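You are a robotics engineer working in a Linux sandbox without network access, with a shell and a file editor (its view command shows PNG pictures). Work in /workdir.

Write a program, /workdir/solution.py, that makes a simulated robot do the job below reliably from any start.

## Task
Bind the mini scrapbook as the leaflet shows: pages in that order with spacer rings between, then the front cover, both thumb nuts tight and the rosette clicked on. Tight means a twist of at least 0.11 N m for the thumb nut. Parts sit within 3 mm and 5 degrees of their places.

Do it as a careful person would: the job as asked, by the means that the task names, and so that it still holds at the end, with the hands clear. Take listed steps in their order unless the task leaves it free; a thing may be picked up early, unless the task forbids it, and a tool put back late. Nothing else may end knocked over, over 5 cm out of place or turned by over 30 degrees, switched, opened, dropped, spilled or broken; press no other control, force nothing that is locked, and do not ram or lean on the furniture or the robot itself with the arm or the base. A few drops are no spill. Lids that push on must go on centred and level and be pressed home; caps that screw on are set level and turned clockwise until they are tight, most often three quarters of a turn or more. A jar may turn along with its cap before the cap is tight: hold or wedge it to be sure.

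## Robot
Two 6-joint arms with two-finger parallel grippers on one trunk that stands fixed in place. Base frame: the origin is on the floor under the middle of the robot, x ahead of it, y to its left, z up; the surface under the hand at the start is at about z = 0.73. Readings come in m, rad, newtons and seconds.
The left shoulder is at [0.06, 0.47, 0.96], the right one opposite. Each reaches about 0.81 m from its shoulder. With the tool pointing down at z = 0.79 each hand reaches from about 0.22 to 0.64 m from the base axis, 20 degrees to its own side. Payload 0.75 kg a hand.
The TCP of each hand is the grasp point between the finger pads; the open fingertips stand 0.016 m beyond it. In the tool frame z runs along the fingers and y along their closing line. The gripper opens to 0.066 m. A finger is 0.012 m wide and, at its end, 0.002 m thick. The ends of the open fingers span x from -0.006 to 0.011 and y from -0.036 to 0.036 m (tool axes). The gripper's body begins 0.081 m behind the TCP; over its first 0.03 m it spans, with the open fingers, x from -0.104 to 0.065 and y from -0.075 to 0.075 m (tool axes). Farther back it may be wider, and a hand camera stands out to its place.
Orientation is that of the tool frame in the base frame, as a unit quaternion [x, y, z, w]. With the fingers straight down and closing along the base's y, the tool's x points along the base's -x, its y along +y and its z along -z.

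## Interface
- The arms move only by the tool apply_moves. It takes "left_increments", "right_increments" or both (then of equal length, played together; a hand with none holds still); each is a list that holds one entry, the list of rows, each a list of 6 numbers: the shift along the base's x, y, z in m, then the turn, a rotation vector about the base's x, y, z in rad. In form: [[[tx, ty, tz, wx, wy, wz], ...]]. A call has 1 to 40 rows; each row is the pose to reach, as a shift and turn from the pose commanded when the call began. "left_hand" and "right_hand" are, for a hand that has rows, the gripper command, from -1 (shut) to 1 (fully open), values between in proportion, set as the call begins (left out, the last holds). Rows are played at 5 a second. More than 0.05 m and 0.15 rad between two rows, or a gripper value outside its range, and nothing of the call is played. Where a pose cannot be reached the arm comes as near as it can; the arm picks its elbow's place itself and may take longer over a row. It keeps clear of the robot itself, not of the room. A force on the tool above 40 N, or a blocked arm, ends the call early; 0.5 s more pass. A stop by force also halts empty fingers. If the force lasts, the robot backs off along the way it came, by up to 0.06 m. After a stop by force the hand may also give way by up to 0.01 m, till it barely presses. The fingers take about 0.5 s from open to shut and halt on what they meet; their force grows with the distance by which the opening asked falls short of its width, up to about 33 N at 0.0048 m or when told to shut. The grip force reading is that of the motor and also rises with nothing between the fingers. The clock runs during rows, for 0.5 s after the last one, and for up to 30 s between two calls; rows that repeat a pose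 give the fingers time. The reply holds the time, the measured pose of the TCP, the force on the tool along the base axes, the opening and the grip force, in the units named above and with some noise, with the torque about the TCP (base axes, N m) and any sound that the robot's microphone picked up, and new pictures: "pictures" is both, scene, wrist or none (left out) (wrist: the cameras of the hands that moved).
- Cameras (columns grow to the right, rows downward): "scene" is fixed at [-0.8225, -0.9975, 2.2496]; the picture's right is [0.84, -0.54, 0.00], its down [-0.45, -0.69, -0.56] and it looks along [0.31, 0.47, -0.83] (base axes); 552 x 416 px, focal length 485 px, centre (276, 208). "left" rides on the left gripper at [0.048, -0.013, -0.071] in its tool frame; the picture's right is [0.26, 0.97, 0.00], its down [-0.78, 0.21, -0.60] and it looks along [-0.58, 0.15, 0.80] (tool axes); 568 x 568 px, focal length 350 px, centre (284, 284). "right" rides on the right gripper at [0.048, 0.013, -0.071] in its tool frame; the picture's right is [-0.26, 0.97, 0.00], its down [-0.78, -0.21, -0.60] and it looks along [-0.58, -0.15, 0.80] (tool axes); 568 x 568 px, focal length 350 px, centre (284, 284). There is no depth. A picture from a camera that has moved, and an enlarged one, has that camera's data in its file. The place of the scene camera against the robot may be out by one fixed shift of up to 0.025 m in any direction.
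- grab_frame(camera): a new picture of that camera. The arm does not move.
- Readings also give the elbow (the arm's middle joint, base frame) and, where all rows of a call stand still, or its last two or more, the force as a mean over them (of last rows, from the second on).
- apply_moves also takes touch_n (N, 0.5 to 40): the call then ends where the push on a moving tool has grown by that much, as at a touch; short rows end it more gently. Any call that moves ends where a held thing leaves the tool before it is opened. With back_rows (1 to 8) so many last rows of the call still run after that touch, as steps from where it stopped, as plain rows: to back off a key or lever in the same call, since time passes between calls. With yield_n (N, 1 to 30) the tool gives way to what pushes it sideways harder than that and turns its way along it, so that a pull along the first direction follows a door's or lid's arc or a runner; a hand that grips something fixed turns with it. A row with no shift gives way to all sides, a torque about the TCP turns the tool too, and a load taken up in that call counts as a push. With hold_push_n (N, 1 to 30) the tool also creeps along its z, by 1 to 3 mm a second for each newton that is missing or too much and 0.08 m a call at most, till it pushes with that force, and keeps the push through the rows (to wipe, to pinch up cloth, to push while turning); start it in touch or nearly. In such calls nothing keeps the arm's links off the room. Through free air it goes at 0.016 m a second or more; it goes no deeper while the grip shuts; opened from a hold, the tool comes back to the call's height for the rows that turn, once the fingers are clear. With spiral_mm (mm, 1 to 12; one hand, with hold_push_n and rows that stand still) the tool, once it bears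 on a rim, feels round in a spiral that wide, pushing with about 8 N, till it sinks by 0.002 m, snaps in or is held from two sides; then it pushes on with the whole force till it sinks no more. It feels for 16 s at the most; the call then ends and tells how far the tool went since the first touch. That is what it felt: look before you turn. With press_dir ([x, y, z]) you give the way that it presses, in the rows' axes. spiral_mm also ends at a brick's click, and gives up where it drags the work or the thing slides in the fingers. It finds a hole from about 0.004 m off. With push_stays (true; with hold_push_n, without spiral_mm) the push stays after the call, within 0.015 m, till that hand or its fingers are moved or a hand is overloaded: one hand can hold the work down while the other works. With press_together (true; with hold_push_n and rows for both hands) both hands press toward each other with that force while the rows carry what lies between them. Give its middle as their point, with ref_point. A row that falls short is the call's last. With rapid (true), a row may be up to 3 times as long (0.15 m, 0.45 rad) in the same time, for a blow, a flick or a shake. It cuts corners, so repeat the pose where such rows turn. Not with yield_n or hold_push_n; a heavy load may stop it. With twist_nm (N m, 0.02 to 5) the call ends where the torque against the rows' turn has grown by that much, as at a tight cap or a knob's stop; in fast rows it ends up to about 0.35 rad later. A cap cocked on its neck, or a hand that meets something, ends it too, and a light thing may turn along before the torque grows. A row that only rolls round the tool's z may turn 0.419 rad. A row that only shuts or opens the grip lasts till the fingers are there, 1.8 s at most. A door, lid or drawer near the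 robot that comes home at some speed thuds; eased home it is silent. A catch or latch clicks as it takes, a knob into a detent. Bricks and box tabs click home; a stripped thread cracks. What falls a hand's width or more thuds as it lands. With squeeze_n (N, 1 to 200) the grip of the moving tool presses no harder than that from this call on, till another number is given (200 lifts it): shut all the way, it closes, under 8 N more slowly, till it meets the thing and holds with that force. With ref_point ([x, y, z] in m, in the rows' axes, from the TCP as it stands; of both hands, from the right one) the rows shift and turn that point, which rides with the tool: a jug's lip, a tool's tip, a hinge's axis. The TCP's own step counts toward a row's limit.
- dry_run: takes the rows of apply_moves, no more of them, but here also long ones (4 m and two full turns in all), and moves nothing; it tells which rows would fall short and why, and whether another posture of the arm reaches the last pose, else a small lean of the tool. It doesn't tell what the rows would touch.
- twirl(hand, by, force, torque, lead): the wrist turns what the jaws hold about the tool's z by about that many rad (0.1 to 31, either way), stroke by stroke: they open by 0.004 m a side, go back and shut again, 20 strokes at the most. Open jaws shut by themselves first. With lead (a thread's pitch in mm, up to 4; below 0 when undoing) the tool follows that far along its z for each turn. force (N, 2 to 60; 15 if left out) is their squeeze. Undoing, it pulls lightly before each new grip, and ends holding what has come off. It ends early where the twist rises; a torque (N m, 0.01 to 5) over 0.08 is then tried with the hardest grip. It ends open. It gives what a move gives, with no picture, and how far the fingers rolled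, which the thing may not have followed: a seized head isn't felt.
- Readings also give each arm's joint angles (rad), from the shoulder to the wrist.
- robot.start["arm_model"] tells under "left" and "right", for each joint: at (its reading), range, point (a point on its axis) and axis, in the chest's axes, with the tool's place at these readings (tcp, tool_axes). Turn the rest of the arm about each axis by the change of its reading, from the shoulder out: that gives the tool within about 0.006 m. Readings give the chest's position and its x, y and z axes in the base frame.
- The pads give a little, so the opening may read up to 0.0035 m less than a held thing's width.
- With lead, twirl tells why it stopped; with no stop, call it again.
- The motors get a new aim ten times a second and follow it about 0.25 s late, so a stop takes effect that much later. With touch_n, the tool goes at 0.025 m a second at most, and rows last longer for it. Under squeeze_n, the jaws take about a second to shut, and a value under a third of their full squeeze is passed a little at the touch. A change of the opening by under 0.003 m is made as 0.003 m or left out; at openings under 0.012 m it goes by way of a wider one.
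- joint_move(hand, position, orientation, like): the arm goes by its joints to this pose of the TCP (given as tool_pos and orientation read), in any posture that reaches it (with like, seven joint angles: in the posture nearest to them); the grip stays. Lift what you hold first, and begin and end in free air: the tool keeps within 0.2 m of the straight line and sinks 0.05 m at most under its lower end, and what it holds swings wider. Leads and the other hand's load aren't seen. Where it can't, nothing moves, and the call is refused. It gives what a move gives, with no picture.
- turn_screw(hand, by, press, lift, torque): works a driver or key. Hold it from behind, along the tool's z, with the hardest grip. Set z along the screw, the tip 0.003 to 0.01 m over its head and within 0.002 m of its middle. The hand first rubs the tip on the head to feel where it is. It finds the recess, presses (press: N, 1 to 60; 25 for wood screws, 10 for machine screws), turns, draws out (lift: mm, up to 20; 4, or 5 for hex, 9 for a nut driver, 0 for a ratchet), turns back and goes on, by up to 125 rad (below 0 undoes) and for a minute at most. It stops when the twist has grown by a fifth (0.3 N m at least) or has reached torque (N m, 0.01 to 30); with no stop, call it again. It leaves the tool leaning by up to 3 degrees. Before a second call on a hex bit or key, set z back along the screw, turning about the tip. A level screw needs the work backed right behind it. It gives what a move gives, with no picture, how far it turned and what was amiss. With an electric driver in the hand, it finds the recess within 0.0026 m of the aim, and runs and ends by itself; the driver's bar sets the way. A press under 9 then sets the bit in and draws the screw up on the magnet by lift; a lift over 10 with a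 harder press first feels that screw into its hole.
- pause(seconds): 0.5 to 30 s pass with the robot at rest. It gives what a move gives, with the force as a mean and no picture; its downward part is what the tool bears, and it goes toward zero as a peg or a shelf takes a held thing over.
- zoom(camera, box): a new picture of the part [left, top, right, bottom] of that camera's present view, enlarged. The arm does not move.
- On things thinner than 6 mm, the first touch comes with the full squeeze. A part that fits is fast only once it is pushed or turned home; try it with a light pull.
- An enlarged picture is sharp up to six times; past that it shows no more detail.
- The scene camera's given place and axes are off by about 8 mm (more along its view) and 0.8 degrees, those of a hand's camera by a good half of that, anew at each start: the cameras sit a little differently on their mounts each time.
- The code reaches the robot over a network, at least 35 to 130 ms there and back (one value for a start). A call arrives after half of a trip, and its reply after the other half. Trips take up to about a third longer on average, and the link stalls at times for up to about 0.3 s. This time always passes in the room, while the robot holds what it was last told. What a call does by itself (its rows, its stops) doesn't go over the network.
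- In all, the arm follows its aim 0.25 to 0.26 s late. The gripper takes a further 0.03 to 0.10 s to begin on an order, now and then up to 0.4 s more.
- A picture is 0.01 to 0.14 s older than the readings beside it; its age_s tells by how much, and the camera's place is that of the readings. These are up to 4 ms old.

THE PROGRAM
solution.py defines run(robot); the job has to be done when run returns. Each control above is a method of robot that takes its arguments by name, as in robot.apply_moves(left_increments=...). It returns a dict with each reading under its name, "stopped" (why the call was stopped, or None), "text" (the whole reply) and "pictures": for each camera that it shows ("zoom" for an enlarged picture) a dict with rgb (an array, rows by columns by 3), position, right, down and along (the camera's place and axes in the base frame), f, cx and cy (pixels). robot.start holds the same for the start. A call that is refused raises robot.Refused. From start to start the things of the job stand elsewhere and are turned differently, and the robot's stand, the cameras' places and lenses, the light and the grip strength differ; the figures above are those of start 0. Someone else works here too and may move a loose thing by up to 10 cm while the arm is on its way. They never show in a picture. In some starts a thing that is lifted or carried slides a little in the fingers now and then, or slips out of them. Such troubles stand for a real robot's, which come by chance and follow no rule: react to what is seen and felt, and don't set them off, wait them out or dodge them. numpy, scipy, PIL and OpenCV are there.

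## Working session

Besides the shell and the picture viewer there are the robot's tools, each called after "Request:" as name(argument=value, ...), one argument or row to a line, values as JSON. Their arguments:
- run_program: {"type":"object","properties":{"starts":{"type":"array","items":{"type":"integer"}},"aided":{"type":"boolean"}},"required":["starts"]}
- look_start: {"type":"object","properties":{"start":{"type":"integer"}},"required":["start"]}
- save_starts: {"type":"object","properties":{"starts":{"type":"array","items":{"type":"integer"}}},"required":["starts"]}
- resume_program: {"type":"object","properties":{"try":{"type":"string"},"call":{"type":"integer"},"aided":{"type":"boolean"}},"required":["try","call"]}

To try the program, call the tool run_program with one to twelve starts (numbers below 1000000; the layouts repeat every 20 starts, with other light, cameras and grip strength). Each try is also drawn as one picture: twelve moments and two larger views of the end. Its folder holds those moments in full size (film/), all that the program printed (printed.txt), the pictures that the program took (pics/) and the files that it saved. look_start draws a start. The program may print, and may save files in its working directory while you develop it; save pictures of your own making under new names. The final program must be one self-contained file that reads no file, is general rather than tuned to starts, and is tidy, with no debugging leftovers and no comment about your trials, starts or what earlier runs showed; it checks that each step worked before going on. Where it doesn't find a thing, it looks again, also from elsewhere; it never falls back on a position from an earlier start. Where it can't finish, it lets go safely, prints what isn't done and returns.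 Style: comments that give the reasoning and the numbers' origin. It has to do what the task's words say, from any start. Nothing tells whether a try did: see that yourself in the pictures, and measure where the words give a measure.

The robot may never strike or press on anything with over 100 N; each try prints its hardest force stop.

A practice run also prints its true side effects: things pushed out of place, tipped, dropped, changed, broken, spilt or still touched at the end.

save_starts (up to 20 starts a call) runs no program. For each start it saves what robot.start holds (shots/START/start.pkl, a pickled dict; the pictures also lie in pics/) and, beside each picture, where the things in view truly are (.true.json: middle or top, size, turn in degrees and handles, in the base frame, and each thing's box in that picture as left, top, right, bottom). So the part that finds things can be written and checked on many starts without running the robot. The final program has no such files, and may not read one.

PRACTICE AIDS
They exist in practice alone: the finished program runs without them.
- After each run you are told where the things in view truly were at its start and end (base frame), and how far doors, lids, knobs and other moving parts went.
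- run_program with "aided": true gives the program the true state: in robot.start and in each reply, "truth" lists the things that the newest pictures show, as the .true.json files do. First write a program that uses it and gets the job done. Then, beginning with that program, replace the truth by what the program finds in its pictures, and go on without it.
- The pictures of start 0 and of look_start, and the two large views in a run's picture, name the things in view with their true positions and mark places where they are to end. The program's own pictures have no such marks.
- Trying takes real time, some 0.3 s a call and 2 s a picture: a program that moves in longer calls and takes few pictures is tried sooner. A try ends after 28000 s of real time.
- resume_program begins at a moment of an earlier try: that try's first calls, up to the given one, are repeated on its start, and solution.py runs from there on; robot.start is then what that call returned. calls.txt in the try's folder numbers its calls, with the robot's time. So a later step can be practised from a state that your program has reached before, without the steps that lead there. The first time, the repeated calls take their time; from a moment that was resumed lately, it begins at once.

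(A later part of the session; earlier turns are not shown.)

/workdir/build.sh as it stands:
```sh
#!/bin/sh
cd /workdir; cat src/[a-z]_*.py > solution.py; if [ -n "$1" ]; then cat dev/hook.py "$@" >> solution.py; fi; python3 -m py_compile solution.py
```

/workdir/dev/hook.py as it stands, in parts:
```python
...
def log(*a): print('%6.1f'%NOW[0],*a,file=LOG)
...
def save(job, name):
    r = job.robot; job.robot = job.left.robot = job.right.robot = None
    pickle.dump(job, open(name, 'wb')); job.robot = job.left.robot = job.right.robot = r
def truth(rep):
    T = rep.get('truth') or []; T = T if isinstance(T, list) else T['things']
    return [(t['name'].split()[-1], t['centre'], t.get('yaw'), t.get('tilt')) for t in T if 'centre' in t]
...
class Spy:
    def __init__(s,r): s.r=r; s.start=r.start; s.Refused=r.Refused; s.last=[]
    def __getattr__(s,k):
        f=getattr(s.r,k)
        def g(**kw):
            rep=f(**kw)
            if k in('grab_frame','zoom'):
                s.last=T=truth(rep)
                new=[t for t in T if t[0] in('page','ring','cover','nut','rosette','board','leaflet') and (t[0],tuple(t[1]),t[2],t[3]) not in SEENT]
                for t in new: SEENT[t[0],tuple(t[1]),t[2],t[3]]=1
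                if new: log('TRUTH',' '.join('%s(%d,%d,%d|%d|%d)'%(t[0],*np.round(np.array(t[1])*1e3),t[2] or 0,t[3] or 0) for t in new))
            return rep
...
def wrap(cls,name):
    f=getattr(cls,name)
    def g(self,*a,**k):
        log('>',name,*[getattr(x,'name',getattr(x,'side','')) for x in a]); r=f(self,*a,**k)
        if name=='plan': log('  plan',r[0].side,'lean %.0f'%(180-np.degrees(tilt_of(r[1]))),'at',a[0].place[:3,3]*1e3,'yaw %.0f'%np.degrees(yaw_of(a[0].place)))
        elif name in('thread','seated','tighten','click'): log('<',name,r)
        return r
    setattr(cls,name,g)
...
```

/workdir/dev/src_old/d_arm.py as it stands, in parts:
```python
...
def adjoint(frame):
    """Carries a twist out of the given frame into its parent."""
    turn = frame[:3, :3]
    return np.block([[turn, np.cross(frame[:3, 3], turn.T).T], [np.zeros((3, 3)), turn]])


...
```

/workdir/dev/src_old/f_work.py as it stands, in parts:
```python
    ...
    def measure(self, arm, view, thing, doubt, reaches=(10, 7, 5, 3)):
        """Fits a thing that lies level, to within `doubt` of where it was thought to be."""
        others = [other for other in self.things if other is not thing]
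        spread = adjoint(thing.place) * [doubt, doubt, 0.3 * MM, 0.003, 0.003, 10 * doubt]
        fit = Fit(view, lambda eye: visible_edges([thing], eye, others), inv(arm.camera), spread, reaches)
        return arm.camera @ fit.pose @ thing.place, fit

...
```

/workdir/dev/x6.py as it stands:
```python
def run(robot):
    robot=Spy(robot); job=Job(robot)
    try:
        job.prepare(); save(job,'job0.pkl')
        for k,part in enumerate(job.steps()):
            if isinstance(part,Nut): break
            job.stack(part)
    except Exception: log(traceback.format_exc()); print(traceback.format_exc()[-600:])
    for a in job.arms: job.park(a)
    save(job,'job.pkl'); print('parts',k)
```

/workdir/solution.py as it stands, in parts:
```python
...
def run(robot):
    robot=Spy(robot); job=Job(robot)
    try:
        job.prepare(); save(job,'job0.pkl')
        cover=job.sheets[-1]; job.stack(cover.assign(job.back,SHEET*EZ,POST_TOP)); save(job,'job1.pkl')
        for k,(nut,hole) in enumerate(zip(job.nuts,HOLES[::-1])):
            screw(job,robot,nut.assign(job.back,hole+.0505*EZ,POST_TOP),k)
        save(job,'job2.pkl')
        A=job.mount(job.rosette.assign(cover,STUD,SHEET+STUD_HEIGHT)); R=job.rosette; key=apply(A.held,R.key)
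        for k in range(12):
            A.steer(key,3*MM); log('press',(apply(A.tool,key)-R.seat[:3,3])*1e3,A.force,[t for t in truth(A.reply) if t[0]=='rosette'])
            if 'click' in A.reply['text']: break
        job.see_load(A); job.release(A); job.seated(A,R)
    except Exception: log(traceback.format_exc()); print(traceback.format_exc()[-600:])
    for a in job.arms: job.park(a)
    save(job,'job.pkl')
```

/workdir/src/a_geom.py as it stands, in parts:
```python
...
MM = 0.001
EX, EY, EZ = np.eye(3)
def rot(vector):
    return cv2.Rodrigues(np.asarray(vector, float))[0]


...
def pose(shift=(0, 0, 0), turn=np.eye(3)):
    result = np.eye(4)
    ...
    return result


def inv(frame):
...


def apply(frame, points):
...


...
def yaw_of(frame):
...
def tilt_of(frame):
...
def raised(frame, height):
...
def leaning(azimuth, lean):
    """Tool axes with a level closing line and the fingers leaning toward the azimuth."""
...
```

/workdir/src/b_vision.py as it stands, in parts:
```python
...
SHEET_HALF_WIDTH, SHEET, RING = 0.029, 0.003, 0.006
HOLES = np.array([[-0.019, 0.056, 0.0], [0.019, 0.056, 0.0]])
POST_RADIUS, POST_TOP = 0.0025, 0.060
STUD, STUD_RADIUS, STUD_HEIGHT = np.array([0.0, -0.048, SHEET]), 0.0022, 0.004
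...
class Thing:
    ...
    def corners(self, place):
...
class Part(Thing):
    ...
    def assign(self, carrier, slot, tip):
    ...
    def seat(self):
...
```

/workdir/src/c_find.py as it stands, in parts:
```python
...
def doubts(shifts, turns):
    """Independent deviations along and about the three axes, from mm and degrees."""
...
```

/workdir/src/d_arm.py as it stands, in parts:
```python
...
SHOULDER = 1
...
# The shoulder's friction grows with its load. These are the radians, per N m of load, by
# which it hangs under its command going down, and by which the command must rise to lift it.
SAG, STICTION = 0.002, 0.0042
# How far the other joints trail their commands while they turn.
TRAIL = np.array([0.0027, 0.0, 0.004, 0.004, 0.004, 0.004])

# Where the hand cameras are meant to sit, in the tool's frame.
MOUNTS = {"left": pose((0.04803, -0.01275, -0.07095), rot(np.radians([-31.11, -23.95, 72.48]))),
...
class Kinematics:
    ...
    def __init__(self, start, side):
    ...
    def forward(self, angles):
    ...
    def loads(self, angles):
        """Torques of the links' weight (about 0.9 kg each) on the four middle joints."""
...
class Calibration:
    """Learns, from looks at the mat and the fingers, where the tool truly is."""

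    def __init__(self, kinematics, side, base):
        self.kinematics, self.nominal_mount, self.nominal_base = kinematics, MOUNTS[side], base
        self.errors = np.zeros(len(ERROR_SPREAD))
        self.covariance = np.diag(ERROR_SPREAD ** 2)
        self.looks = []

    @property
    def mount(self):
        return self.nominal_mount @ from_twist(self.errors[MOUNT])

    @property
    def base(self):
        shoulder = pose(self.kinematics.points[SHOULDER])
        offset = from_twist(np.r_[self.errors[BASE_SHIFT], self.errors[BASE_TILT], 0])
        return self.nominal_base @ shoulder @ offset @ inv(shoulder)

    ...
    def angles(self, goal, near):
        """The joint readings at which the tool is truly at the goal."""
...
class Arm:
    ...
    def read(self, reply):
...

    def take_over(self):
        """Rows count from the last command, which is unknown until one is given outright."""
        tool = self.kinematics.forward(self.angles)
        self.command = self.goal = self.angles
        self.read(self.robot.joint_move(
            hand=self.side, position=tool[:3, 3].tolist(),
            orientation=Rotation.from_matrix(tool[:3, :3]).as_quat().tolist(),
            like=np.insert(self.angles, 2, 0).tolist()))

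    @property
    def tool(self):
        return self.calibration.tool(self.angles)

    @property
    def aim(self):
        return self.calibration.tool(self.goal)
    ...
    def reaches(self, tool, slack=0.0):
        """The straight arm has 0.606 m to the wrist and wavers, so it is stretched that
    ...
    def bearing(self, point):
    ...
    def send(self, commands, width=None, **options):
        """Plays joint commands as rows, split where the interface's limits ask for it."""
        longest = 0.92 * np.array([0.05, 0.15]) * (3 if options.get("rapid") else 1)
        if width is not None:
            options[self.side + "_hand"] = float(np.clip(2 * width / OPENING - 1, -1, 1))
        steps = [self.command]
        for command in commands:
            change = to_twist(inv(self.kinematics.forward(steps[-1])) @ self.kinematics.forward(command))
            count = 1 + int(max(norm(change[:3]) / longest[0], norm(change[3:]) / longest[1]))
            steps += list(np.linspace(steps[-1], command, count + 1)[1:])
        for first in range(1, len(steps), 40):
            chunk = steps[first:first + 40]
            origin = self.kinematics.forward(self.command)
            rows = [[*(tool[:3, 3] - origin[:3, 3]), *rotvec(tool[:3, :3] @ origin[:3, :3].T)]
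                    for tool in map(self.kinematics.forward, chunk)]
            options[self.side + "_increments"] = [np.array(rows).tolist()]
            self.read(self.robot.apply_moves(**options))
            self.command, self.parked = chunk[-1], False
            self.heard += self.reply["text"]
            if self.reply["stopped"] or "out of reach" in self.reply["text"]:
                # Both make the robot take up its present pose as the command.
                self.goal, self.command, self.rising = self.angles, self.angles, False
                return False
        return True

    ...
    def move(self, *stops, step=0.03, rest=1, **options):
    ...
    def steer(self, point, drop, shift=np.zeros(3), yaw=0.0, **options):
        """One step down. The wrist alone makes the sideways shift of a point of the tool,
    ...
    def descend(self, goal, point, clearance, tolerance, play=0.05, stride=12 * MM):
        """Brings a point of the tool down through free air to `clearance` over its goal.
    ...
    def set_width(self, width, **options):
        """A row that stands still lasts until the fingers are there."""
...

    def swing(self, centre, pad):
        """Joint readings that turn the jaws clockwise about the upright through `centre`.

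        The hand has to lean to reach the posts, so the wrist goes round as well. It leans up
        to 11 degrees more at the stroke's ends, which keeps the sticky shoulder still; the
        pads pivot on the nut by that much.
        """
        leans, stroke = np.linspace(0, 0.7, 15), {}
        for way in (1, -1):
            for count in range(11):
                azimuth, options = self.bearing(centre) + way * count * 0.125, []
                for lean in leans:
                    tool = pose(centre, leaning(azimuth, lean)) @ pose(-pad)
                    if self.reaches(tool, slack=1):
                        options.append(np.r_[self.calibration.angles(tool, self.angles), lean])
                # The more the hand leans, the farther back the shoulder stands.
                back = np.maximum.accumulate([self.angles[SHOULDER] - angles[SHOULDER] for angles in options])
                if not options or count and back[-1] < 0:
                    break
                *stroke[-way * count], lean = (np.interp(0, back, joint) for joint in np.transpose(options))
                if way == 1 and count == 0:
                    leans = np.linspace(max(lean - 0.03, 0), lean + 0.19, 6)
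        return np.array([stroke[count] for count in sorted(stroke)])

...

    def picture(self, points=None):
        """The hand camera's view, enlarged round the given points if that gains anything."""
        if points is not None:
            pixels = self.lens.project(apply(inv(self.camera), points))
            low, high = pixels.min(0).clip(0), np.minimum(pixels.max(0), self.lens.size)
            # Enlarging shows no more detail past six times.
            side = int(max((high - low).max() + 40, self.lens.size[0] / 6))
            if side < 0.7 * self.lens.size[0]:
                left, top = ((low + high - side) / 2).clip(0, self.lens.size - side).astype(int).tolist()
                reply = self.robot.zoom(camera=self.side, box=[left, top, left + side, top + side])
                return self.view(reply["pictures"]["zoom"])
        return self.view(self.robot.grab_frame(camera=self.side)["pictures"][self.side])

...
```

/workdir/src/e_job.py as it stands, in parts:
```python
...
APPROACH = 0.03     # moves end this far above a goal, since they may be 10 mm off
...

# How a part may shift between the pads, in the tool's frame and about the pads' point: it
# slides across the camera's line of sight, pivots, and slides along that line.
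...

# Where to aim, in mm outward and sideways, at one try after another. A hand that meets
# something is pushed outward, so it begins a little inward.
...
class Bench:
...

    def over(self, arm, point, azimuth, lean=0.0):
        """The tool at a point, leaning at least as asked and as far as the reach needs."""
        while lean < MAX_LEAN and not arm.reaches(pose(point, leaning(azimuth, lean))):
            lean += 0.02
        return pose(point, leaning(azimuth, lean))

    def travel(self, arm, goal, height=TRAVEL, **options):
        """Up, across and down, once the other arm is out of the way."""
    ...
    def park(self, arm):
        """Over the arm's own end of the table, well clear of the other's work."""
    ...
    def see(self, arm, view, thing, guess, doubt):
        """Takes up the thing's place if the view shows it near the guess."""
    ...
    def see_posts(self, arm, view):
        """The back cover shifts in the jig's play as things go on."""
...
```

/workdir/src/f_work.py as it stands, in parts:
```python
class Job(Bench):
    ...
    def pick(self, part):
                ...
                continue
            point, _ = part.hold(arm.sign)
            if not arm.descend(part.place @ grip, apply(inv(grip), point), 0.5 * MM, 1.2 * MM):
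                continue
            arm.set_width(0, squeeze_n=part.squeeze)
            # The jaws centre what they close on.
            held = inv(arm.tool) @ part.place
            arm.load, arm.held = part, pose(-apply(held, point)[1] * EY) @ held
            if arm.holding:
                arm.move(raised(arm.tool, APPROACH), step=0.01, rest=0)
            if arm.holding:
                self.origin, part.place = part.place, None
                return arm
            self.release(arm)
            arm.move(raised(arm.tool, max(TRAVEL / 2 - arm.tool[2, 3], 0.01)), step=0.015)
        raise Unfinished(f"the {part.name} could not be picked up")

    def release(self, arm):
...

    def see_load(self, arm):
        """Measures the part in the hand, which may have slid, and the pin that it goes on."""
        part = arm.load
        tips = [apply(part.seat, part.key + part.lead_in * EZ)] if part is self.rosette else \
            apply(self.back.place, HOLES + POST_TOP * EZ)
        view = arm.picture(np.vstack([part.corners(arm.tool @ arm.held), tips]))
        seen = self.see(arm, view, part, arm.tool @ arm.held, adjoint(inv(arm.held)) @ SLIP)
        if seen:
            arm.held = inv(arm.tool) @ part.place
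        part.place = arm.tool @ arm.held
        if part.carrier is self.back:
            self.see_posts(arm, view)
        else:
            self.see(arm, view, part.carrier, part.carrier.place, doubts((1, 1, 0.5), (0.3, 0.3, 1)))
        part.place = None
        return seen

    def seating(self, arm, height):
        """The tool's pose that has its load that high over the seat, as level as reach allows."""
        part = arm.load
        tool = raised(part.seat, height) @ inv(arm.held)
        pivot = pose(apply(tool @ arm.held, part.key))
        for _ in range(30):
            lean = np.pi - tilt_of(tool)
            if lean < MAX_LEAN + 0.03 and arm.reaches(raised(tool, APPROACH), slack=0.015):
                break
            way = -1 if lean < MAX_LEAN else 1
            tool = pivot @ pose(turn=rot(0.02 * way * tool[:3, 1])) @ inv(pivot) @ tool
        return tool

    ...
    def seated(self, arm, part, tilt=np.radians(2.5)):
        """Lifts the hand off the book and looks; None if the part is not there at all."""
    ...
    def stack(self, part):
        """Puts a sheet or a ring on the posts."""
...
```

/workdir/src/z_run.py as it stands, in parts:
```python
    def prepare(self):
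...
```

View /workdir/dev/a.png

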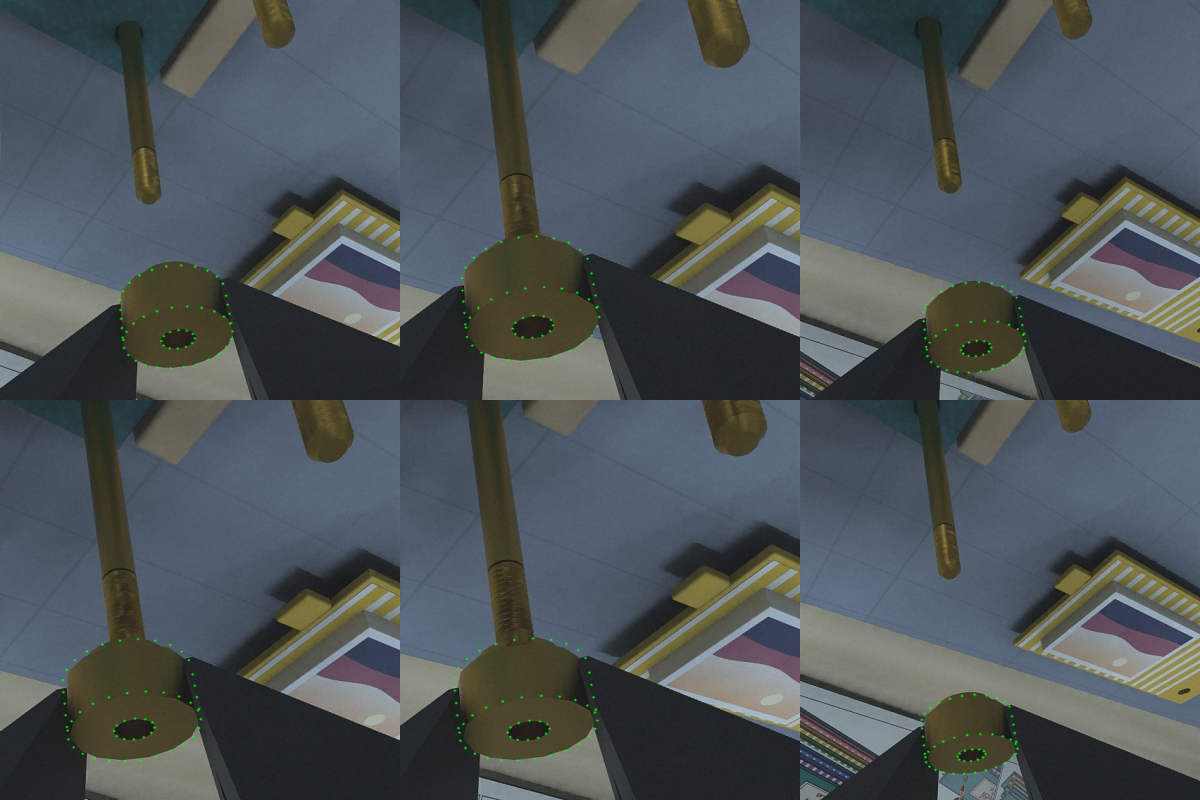

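```bash
cd /workdir
python3 - <<'E'
import re,numpy as np
for s in (0,2,6):
    L=[l for l in open(f'/workdir/runs/025_start{s}/l.txt') if ' turn along' in l or ' in along' in l]
    tot=0; last=None; out=[]
    for l in L[:75]:
        m=re.findall(r'\(\((\d+), (-?\d+), (\d+)\), (-?[\d.]+)',l)
        if len(m)!=1: break
        y=float(m[0][3])
        if last is not None: d=(last-y+90)%360-90; tot+=d; out.append(int(d))
        last=y
    print(s,tot/360,out)
E
python3 - <<'E'
p='/workdir/src/d_arm.py'; s=open(p).read()
a=s.index("    def take_over(self):"); b=s.index("    @property\n    def tool(self):")
s=s[:a]+'''    def take_over(self):
        """Rows count from the last command. That is unknown at first and after a stop,
        so one is given outright, which keeps the arm where it is."""
        self.goal, self.rising = self.angles, False
        self.command = self.angles - SAG * self.kinematics.loads(self.angles)[0] * np.eye(6)[SHOULDER]
        tool = self.kinematics.forward(self.command)
        try:
            self.read(self.robot.joint_move(
                hand=self.side, position=tool[:3, 3].tolist(),
                orientation=Rotation.from_matrix(tool[:3, :3]).as_quat().tolist(),
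                like=np.insert(self.command, 2, 0).tolist()))
        except self.robot.Refused:
            self.command = self.angles

'''+s[b:]
s=s.replace('''                # Both make the robot take up its present pose as the command.
                self.goal, self.command, self.rising = self.angles, self.angles, False
                return False''','''                self.take_over()
                return False''')
a=s.index("    def swing(self"); b=s.index("    def picture(self")
s=s[:a]+'''    def swing(self, centre, steps):
        """Joint readings that turn the jaws clockwise about the upright through `centre`,
        by up to so many steps on either side of the arm's bearing.

        The hand has to lean to reach the posts, so the wrist goes round as well. It leans up
        to 11 degrees more at the stroke's ends, which keeps the sticky shoulder still; the
        pads pivot on the nut by that much.
        """
        leans, stroke = np.linspace(-0.1, 0.7, 17), {}
        for way in (1, -1):
            for count in range(steps + 1):
                azimuth = self.bearing(centre) + way * count * SWING_STEP
                tools = [(pose(centre, leaning(azimuth, lean)) @ pose(-PAD), lean) for lean in leans]
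                options = np.array([(*self.calibration.angles(tool, self.angles), lean)
                                    for tool, lean in tools if self.reaches(tool, slack=1)]).reshape(-1, 7)
                # The more the hand leans, the farther back the shoulder stands.
                back = np.maximum.accumulate(self.angles[SHOULDER] - options[:, SHOULDER])
                if not len(back) or count and back[-1] < 0:
                    break
                *stroke[-way * count], lean = (np.interp(0, back, joint) for joint in options.T)
                if way == 1 and count == 0:
                    leans = np.linspace(lean - 0.03, lean + 0.19, 6)
        return np.array([stroke[count] for count in sorted(stroke)])

    def sweep(self, stroke, shoulder, width, **options):
        """Works the jaws and then plays a stroke, with the shoulder's command held."""
        commands = stroke + TRAIL * np.sign(np.diff(stroke, axis=0, prepend=[self.angles]))
        commands[:, SHOULDER] = shoulder
        done = self.send([self.command] * 2 + list(commands), width, **options)
        self.goal = self.angles
        return done

'''+s[b:]
s=s.replace('''# Where the hand cameras are meant''','''# The middle of the pads 3 mm behind the fingertips, and the turn from row to row of a stroke.
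PAD, SWING_STEP = np.array([3.8, 0, 12]) * MM, 0.125

# Where the hand cameras are meant''')
open(p,'w').write(s)

p='/workdir/src/e_job.py'; s=open(p).read()
a=s.index("# How a part may shift between the pads"); b=s.index("# Where to aim, in mm")
s=s[:a]+s[b:]
open(p,'w').write(s)

p='/workdir/src/f_work.py'; s=open(p).read()
s=s.replace('''            if arm.holding:
                arm.move(raised(arm.tool, APPROACH), step=0.01, rest=0)
''','''            if arm.holding:
                self.measure(arm, arm.picture(part.corners(part.place)), resting=True)
                arm.move(raised(arm.tool, APPROACH), step=0.01, rest=0)
''')
a=s.index("    def see_load(self"); b=s.index("    def seating(self")
s=s[:a]+'''    def measure(self, arm, view, resting=False):
        """Finds the load between the pads, where it may have slid or pivoted.

        A small part's distance from the camera does not show well. So it is taken to have
        slid level while it still rests on its stand, and straight up or down after that.
        """
        part, tool = arm.load, arm.tool
        pads = pose(apply(tool, PAD), rot(yaw_of(tool @ pose(turn=rot(np.pi / 2 * EZ))) * EZ))
        slip = doubts((0.3, 2, 2), (4, 0.5, 0.5))[:, [1, 3, 2, 0, 4, 5] if resting else [2, 3, 1, 0, 4, 5]]
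        slip[:, 2] *= 0.5 * isinstance(part, Sheet)
        known, guess = part.place, tool @ arm.held
        seen = self.see(arm, view, part, guess, adjoint(inv(guess) @ pads) @ slip)
        if seen:
            arm.held = inv(tool) @ part.place
        part.place = known
        return seen

    def see_load(self, arm):
        """Measures the part in the hand and the pin that it goes on."""
        part = arm.load
        tips = [apply(part.seat, part.key + part.lead_in * EZ)] if part is self.rosette else \\
            apply(self.back.place, HOLES + POST_TOP * EZ)
        view = arm.picture(np.vstack([part.corners(arm.tool @ arm.held), tips]))
        seen = self.measure(arm, view)
        part.place = arm.tool @ arm.held
        if part.carrier is self.back:
            self.see_posts(arm, view)
        else:
            self.see(arm, view, part.carrier, part.carrier.place, doubts((1, 1, 0.5), (0.3, 0.3, 1)))
        part.place = None
        return seen

'''+s[b:]
s+='''    def stance(self, arm, centre):
        """Brings the open jaws down round a nut, as upright as the arm can be.
        Gives the command that leaves the shoulder amid its play there."""
        for _ in range(3):
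            tool = self.over(arm, centre, arm.bearing(centre), 0.05, slack=0.012) @ pose(-PAD)
            self.travel(arm, raised(tool, APPROACH), step=0.015, width=0.034)
            if arm.descend(tool, PAD, 0, 1.5 * MM):
                break
        return arm.angles[SHOULDER] - NEUTRAL * arm.kinematics.loads(arm.angles)[0]

    def strokes(self, arm, nut, steps, squeeze, **options):
        """Turns a nut stroke by stroke; yields each one's angle and why it was stopped."""
        centre, shoulder, stood = apply(nut.seat, 9.5 * MM * EZ), None, np.inf
        for _ in range(80):
            stroke = arm.swing(centre, steps)
            if len(stroke) < 3 or abs(arm.angles[SHOULDER] - stood) > 0.02:
                shoulder, stood = self.stance(arm, centre), arm.angles[SHOULDER]
                stroke = arm.swing(centre, steps)
            if len(stroke) < 3:
                continue
            rapid = len(stroke) > 5
            rows = stroke[::2] if rapid and len(stroke) % 2 else stroke
            first = np.abs(rows - arm.angles).sum(1).argmin()
            if arm.sweep(rows[:max(first, 1)][::-1], shoulder, nut.width + 0.01, rapid=rapid):
                trace2(' back', arm, centre)
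                arm.heard = ""
                done = arm.sweep(rows[1:], shoulder, 0, squeeze_n=squeeze, rapid=rapid, **options)
                trace2('turn', arm, centre)
                yield (len(stroke) - 1) * SWING_STEP, "" if done else arm.heard

'''
open(p,'w').write(s)
p='/workdir/src/e_job.py'; s=open(p).read()
s=s.replace("def over(self, arm, point, azimuth, lean=0.0):","def over(self, arm, point, azimuth, lean=0.0, slack=0.0):").replace("not arm.reaches(pose(point, leaning(azimuth, lean))):","not arm.reaches(pose(point, leaning(azimuth, lean)), slack):")
open(p,'w').write(s)
p='/workdir/src/d_arm.py'; s=open(p).read()
s=s.replace('''by which the command must rise to lift it.
SAG, STICTION = 0.002, 0.0042''','''by which the command must rise to lift it.
# In between it neither sinks nor creeps up.
SAG, STICTION, NEUTRAL = 0.002, 0.0042, 0.0024''')
open(p,'w').write(s)
p='/workdir/dev/hook.py'; s=open(p).read()
s=s.replace('''        def g(**kw):
            rep=f(**kw)''','''        def g(**kw):
            s.n+=1
            if time.time()-s.t0>s.limit or s.n>4000: log('WATCHDOG'); raise KeyboardInterrupt
            rep=f(**kw)''').replace("def __init__(s,r): s.r=r;","def __init__(s,r,limit=2400): s.n=0; s.t0=time.time(); s.limit=limit; s.r=r;")
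s+='''
def nuts(rep): return [(*np.round(np.array(t[1])*1e3).astype(int).tolist(),int(t[2]),t[3]) for t in truth(rep) if t[0]=='nut' and t[1][2]>.77]
def trace2(tag,A,centre):
    T=A.tool; m=apply(T,PAD)-centre; c=np.cross(T[:3,1],EZ)
    log(tag,'%.1f %.1f z%.1f'%(m@c*1e3,m@T[:3,1]*1e3,m[2]*1e3),'az %.0f lean %.0f'%(np.degrees(np.arctan2(c[1],c[0])),180-np.degrees(tilt_of(T))),'w %.1f g %.0f'%(A.width*1e3,A.reply[A.side+'_grasp_force']),'tw %.2f'%A.twist,'e',np.round((A.command-A.angles)*1e3).astype(int),nuts(A.reply))
for _n in ('stance',): wrap(Job,_n)
'''
open(p,'w').write(s)
E
cat > dev/x7.py <<'E'
def screw(job,robot,nut):
    A=job.mount(nut); job.release(A); nut.place=nut.seat; robot.grab_frame(camera=A.side); turned=0
    for angle,why in job.strokes(A,nut,10,10):
        turned+=angle*(not why)
        if turned>6*2*np.pi: break
    log('FIRM')
    for T in (.05,.08,.11,.14,.18,.25):
        stops=0; last=None; still=0
        for k,(angle,why) in enumerate(job.strokes(A,nut,2,60,twist_nm=T)):
            stops+=bool(why); N=[n[3] for n in nuts(A.reply)]; still+= last is not None and len(N)==len(last) and max(abs(np.subtract(N,last)),default=0)<4; last=N
            if stops>=2 or still>=2 or k>24: break
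        log('T',T,'stops',stops,'still',still,'k',k)
        A.set_width(.03)
        if not stops: break
    A.move(raised(A.tool,.04),step=.012); robot.grab_frame(camera=A.side)
def run(robot):
    robot=Spy(robot); job=Job(robot)
    try:
        job.prepare(); save(job,'job0.pkl')
        cover=job.sheets[-1]; job.stack(cover.assign(job.back,SHEET*EZ,POST_TOP)); save(job,'job1.pkl')
        A=job.mount(job.rosette.assign(cover,STUD,SHEET+STUD_HEIGHT)); R=job.rosette; key=apply(A.held,R.key)
        for k in range(12):
            A.steer(key,3*MM); log('press',(apply(A.tool,key)-R.seat[:3,3])*1e3,A.force,[t for t in truth(A.reply) if t[0]=='rosette'])
            if 'click' in A.reply['text']: break
        job.see_load(A); job.release(A); job.seated(A,R)
    except Exception: log(traceback.format_exc()); print(traceback.format_exc()[-600:])
    try:
        for k,(nut,hole) in enumerate(zip(job.nuts[:1],HOLES[::-1])):
            screw(job,robot,nut.assign(job.back,hole+.0505*EZ,POST_TOP))
    except Exception: log(traceback.format_exc()); print(traceback.format_exc()[-600:])
    for a in job.arms: job.park(a)
E
./build.sh dev/x7.py
```

```text
0 5.972222222222222 [67, 92, 89, 88, 93, 90, 89, 91, 81, 64, 72, 67, 69, 69, 66, 67, 68, 71, 64, 44, 38, 45, 45, 45, 45, 46, 44, 46, 45, 45, 44, 38, 45, 45, 30, 2, 3, 0, 0, 0, 0, 0, 0, 0, -1, 0, 0, 0, 0, 0, 0, 0, 0, -1, 0, 0, 0, 0, 0, 0, 0, 0, 0, 0, 0, 0, 0, 0, 0, 0, 0, 0, 0, 0]
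2 5.986111111111111 [100, 107, 103, 98, 90, 89, 90, 90, 91, 89, 90, 90, 83, 90, 90, 90, 91, 89, 90, 90, 91, 89, 83, 43, 2, 4, -1, 1, 0, 0, 0, 3, 0, 0]
6 2.6638888888888888 [40, 42, 46, 45, 44, 45, 46, 44, 46, 45, 44, 39, 44, 45, 45, 45, 46, 44, 46, 36, 29, 17, 29, 10, -1, 0, 0, 0, -1, 0, 0, 1, 1, -1, 0, 0, 0, -1, 0, 0, 1, 0, -1, 0, 1, 0, -1, 0, 0, 0, 1, 0, 0, 0, 0, 0, 0, 0, 0, -1, 1, 0, -1, 0, 0, 0, 0, 0, 0, 0, -1, 0, 0, 0]
```

Request:
run_program(
  starts=[0,6,1,15],
  aided=true,
)

```text
start 0: the program ran to its end; ended at 493 s after 317 calls; force stops 0; side effects: none; picture: runs/026_start0/film.png
truly, at the start (base frame, m): photo page middle [0.433, -0.22, 0.759], turned -90.0 degrees; spacer ring middle [0.333, 0.3, 0.757], turned -90.0 degrees; spacer ring middle [0.333, -0.34, 0.757], turned -90.0 degrees; photo page middle [0.533, 0.17, 0.759], turned -90.0 degrees; spacer ring middle [0.383, 0.3, 0.757], turned -90.0 degrees; spacer ring middle [0.383, -0.34, 0.757], turned -90.0 degrees; photo page middle [0.333, -0.22, 0.759], turned -90.0 degrees; spacer ring middle [0.433, -0.34, 0.757], turned -90.0 degrees; photo page middle [0.333, 0.17, 0.759], turned -90.0 degrees; spacer ring middle [0.483, -0.34, 0.757], turned -90.0 degrees; photo page middle [0.533, -0.22, 0.759], turned -90.0 degrees; spacer ring middle [0.533, -0.34, 0.757], turned -90.0 degrees; front cover middle [0.433, 0.17, 0.758], turned -90.0 degrees; thumb nut middle [0.358, 0.045, 0.753], turned 90.0 degrees; thumb nut middle [0.34, -0.013, 0.753], turned 114.0 degrees; snap rosette middle [0.358, -0.082, 0.757], turned 90.0 degrees
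truly, at the end (base frame, m): photo page middle [0.433, -0.22, 0.759], turned -90.0 degrees; spacer ring middle [0.333, -0.34, 0.757], turned -90.0 degrees; photo page middle [0.533, 0.17, 0.759], turned -90.0 degrees; spacer ring middle [0.383, -0.34, 0.757], turned -90.0 degrees; photo page middle [0.333, -0.22, 0.759], turned -90.0 degrees; spacer ring middle [0.433, -0.34, 0.757], turned -90.0 degrees; photo page middle [0.333, 0.17, 0.759], turned -90.0 degrees; spacer ring middle [0.483, -0.34, 0.757], turned -90.0 degrees; photo page middle [0.533, -0.22, 0.759], turned -90.0 degrees; spacer ring middle [0.533, -0.34, 0.757], turned -90.0 degrees; front cover middle [0.478, -0.025, 0.755], turned -91.0 degrees; thumb nut middle [0.5, 0.031, 0.804], turned 122.0 degrees; snap rosette middle [0.348, -0.081, 0.759], turned 81.0 degrees; binding board middle [0.433, -0.02, 0.744], turned -90.0 degrees; back cover middle [0.479, -0.025, 0.779], turned -91.0 degrees; pink baby t-shirt middle [0.66, -0.566, 0.752], its own corners (two of the hem, then the upper outer ends) [[0.707, -0.593, 0.732], [0.647, -0.623, 0.732], [0.612, -0.595, 0.731], [0.738, -0.499, 0.731]], the middle of its top edge [0.631, -0.573, 0.76], 28% lying open
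[getattr(x,'name',getattr(x,'side','')) for x in a]); r=f(self,*a,**k)
                                                                          ~^^^^^^^^^^^^^
  File "solution.py", line 1476, in mount
    arm = self.pick(part)
  File "solution.py", line 1600, in g
    log('>',name,*[getattr(x,'name',getattr(x,'side','')) for x in a]); r=f(self,*a,**k)
                                                                          ~^^^^^^^^^^^^^
  File "solution.py", line 1310, in pick
    raise Unfinished(f"the {part.name} could not be picked up")
sol.Unfinished: the rosette could not be picked up

start 6: the program ran to its end; ended at 499 s after 345 calls; force stops 0; side effects: none; picture: runs/026_start6/film.png
truly, at the start (base frame, m): photo page middle [0.483, -0.27, 0.759], turned -90.0 degrees; spacer ring middle [0.383, 0.25, 0.757], turned -90.0 degrees; spacer ring middle [0.383, -0.39, 0.757], turned -90.0 degrees; photo page middle [0.583, 0.12, 0.759], turned -90.0 degrees; spacer ring middle [0.433, -0.39, 0.757], turned -90.0 degrees; photo page middle [0.383, -0.27, 0.759], turned -90.0 degrees; spacer ring middle [0.483, -0.39, 0.757], turned -90.0 degrees; photo page middle [0.383, 0.12, 0.759], turned -90.0 degrees; spacer ring middle [0.533, 0.25, 0.757], turned -90.0 degrees; spacer ring middle [0.533, -0.39, 0.757], turned -90.0 degrees; photo page middle [0.583, -0.27, 0.759], turned -90.0 degrees; spacer ring middle [0.583, 0.25, 0.757], turned -90.0 degrees; spacer ring middle [0.583, -0.39, 0.757], turned -90.0 degrees; front cover middle [0.483, 0.12, 0.758], turned -90.0 degrees; thumb nut middle [0.391, 0.008, 0.753], turned 1.0 degrees; thumb nut middle [0.408, -0.065, 0.753], turned 90.0 degrees
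truly, at the end (base frame, m): photo page middle [0.483, -0.27, 0.759], turned -90.0 degrees; spacer ring middle [0.383, -0.39, 0.757], turned -90.0 degrees; photo page middle [0.583, 0.12, 0.759], turned -90.0 degrees; spacer ring middle [0.433, -0.39, 0.757], turned -90.0 degrees; photo page middle [0.383, -0.27, 0.759], turned -90.0 degrees; spacer ring middle [0.483, -0.39, 0.757], turned -90.0 degrees; photo page middle [0.383, 0.12, 0.759], turned -90.0 degrees; spacer ring middle [0.533, -0.39, 0.757], turned -90.0 degrees; photo page middle [0.583, -0.27, 0.759], turned -90.0 degrees; spacer ring middle [0.583, -0.39, 0.757], turned -90.0 degrees; front cover middle [0.528, -0.075, 0.754], turned -91.0 degrees; thumb nut middle [0.548, -0.019, 0.804], turned 87.0 degrees; snap rosette middle [0.405, -0.134, 0.757], turned 92.0 degrees; binding board middle [0.483, -0.07, 0.744], turned -90.0 degrees; back cover middle [0.528, -0.075, 0.778], turned -91.0 degrees
[getattr(x,'name',getattr(x,'side','')) for x in a]); r=f(self,*a,**k)
                                                                          ~^^^^^^^^^^^^^
  File "solution.py", line 1476, in mount
    arm = self.pick(part)
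  File "solution.py", line 1600, in g
    log('>',name,*[getattr(x,'name',getattr(x,'side','')) for x in a]); r=f(self,*a,**k)
                                                                          ~^^^^^^^^^^^^^
  File "solution.py", line 1310, in pick
    raise Unfinished(f"the {part.name} could not be picked up")
sol.Unfinished: the rosette could not be picked up

start 1: the program ran to its end; ended at 425 s after 274 calls; force stops 0; side effects: none; picture: runs/026_start1/film.png
truly, at the start (base frame, m): photo page middle [0.383, -0.27, 0.759], turned -90.0 degrees; spacer ring middle [0.283, -0.39, 0.757], turned -90.0 degrees; photo page middle [0.483, 0.12, 0.759], turned -90.0 degrees; spacer ring middle [0.333, -0.39, 0.757], turned -90.0 degrees; photo page middle [0.283, -0.27, 0.759], turned -90.0 degrees; spacer ring middle [0.383, 0.25, 0.757], turned -90.0 degrees; spacer ring middle [0.383, -0.39, 0.757], turned -90.0 degrees; photo page middle [0.283, 0.12, 0.759], turned -90.0 degrees; spacer ring middle [0.433, 0.25, 0.757], turned -90.0 degrees; spacer ring middle [0.433, -0.39, 0.757], turned -90.0 degrees; photo page middle [0.483, -0.27, 0.759], turned -90.0 degrees; spacer ring middle [0.483, -0.39, 0.757], turned -90.0 degrees; front cover middle [0.383, 0.12, 0.758], turned -90.0 degrees; thumb nut middle [0.308, -0.005, 0.753], turned 90.0 degrees; snap rosette middle [0.29, -0.14, 0.757], turned -81.0 degrees; back cover middle [0.428, -0.075, 0.778], turned -90.0 degrees
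truly, at the end (base frame, m): photo page middle [0.383, -0.27, 0.759], turned -90.0 degrees; spacer ring middle [0.283, -0.39, 0.757], turned -90.0 degrees; photo page middle [0.483, 0.12, 0.759], turned -90.0 degrees; spacer ring middle [0.333, -0.39, 0.757], turned -90.0 degrees; photo page middle [0.283, -0.27, 0.759], turned -90.0 degrees; spacer ring middle [0.383, -0.39, 0.757], turned -90.0 degrees; photo page middle [0.283, 0.12, 0.759], turned -90.0 degrees; spacer ring middle [0.433, -0.39, 0.757], turned -90.0 degrees; photo page middle [0.483, -0.27, 0.759], turned -90.0 degrees; spacer ring middle [0.483, -0.39, 0.757], turned -90.0 degrees; front cover middle [0.428, -0.075, 0.754], turned -91.0 degrees; thumb nut middle [0.448, -0.019, 0.804], turned 59.0 degrees; binding board middle [0.383, -0.07, 0.744], turned -90.0 degrees; back cover middle [0.428, -0.075, 0.778], turned -91.0 degrees; pink baby t-shirt middle [0.61, -0.616, 0.752], its own corners (two of the hem, then the upper outer ends) [[0.657, -0.643, 0.732], [0.597, -0.673, 0.732], [0.562, -0.645, 0.731], [0.688, -0.549, 0.731]], the middle of its top edge [0.581, -0.623, 0.76], 28% lying open; mini scrapbook leaflet middle [0.672, -0.135, 0.863], turned -84.0 degrees
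[getattr(x,'name',getattr(x,'side','')) for x in a]); r=f(self,*a,**k)
                                                                          ~^^^^^^^^^^^^^
  File "solution.py", line 1476, in mount
    arm = self.pick(part)
  File "solution.py", line 1600, in g
    log('>',name,*[getattr(x,'name',getattr(x,'side','')) for x in a]); r=f(self,*a,**k)
                                                                          ~^^^^^^^^^^^^^
  File "solution.py", line 1310, in pick
    raise Unfinished(f"the {part.name} could not be picked up")
sol.Unfinished: the rosette could not be picked up

start 15: the program ran to its end; ended at 565 s after 371 calls; force stops 0; side effects: none; picture: runs/026_start15/film.png
truly, at the start (base frame, m): photo page middle [0.483, -0.219, 0.759], turned -90.0 degrees; spacer ring middle [0.383, 0.3, 0.757], turned -90.0 degrees; spacer ring middle [0.383, -0.34, 0.757], turned -90.0 degrees; photo page middle [0.583, 0.171, 0.759], turned -90.0 degrees; spacer ring middle [0.433, 0.3, 0.757], turned -90.0 degrees; spacer ring middle [0.433, -0.34, 0.757], turned -90.0 degrees; photo page middle [0.383, -0.219, 0.759], turned -90.0 degrees; spacer ring middle [0.483, -0.34, 0.757], turned -90.0 degrees; photo page middle [0.383, 0.171, 0.759], turned -90.0 degrees; spacer ring middle [0.533, -0.34, 0.757], turned -90.0 degrees; photo page middle [0.583, -0.219, 0.759], turned -90.0 degrees; spacer ring middle [0.583, -0.34, 0.757], turned -90.0 degrees; front cover middle [0.483, 0.17, 0.758], turned -90.0 degrees; thumb nut middle [0.408, 0.045, 0.753], turned 90.0 degrees; thumb nut middle [0.408, -0.015, 0.753], turned 90.0 degrees; snap rosette middle [0.392, -0.086, 0.757], turned -152.0 degrees
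truly, at the end (base frame, m): photo page middle [0.483, -0.219, 0.759], turned -90.0 degrees; spacer ring middle [0.383, -0.34, 0.757], turned -90.0 degrees; photo page middle [0.583, 0.171, 0.759], turned -90.0 degrees; spacer ring middle [0.433, -0.34, 0.757], turned -90.0 degrees; photo page middle [0.383, -0.219, 0.759], turned -90.0 degrees; spacer ring middle [0.483, -0.34, 0.757], turned -90.0 degrees; photo page middle [0.383, 0.171, 0.759], turned -90.0 degrees; spacer ring middle [0.533, -0.34, 0.757], turned -90.0 degrees; photo page middle [0.583, -0.219, 0.759], turned -90.0 degrees; spacer ring middle [0.583, -0.34, 0.757], turned -90.0 degrees; front cover middle [0.528, -0.025, 0.754], turned -90.0 degrees; thumb nut middle [0.548, 0.031, 0.804], turned 92.0 degrees; snap rosette middle [0.395, -0.085, 0.757], turned -150.0 degrees; binding board middle [0.483, -0.02, 0.744], turned -90.0 degrees; back cover middle [0.528, -0.025, 0.778], turned -91.0 degrees
[getattr(x,'name',getattr(x,'side','')) for x in a]); r=f(self,*a,**k)
                                                                          ~^^^^^^^^^^^^^
  File "solution.py", line 1476, in mount
    arm = self.pick(part)
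  File "solution.py", line 1600, in g
    log('>',name,*[getattr(x,'name',getattr(x,'side','')) for x in a]); r=f(self,*a,**k)
                                                                          ~^^^^^^^^^^^^^
  File "solution.py", line 1310, in pick
    raise Unfinished(f"the {part.name} could not be picked up")
sol.Unfinished: the rosette could not be picked up
```

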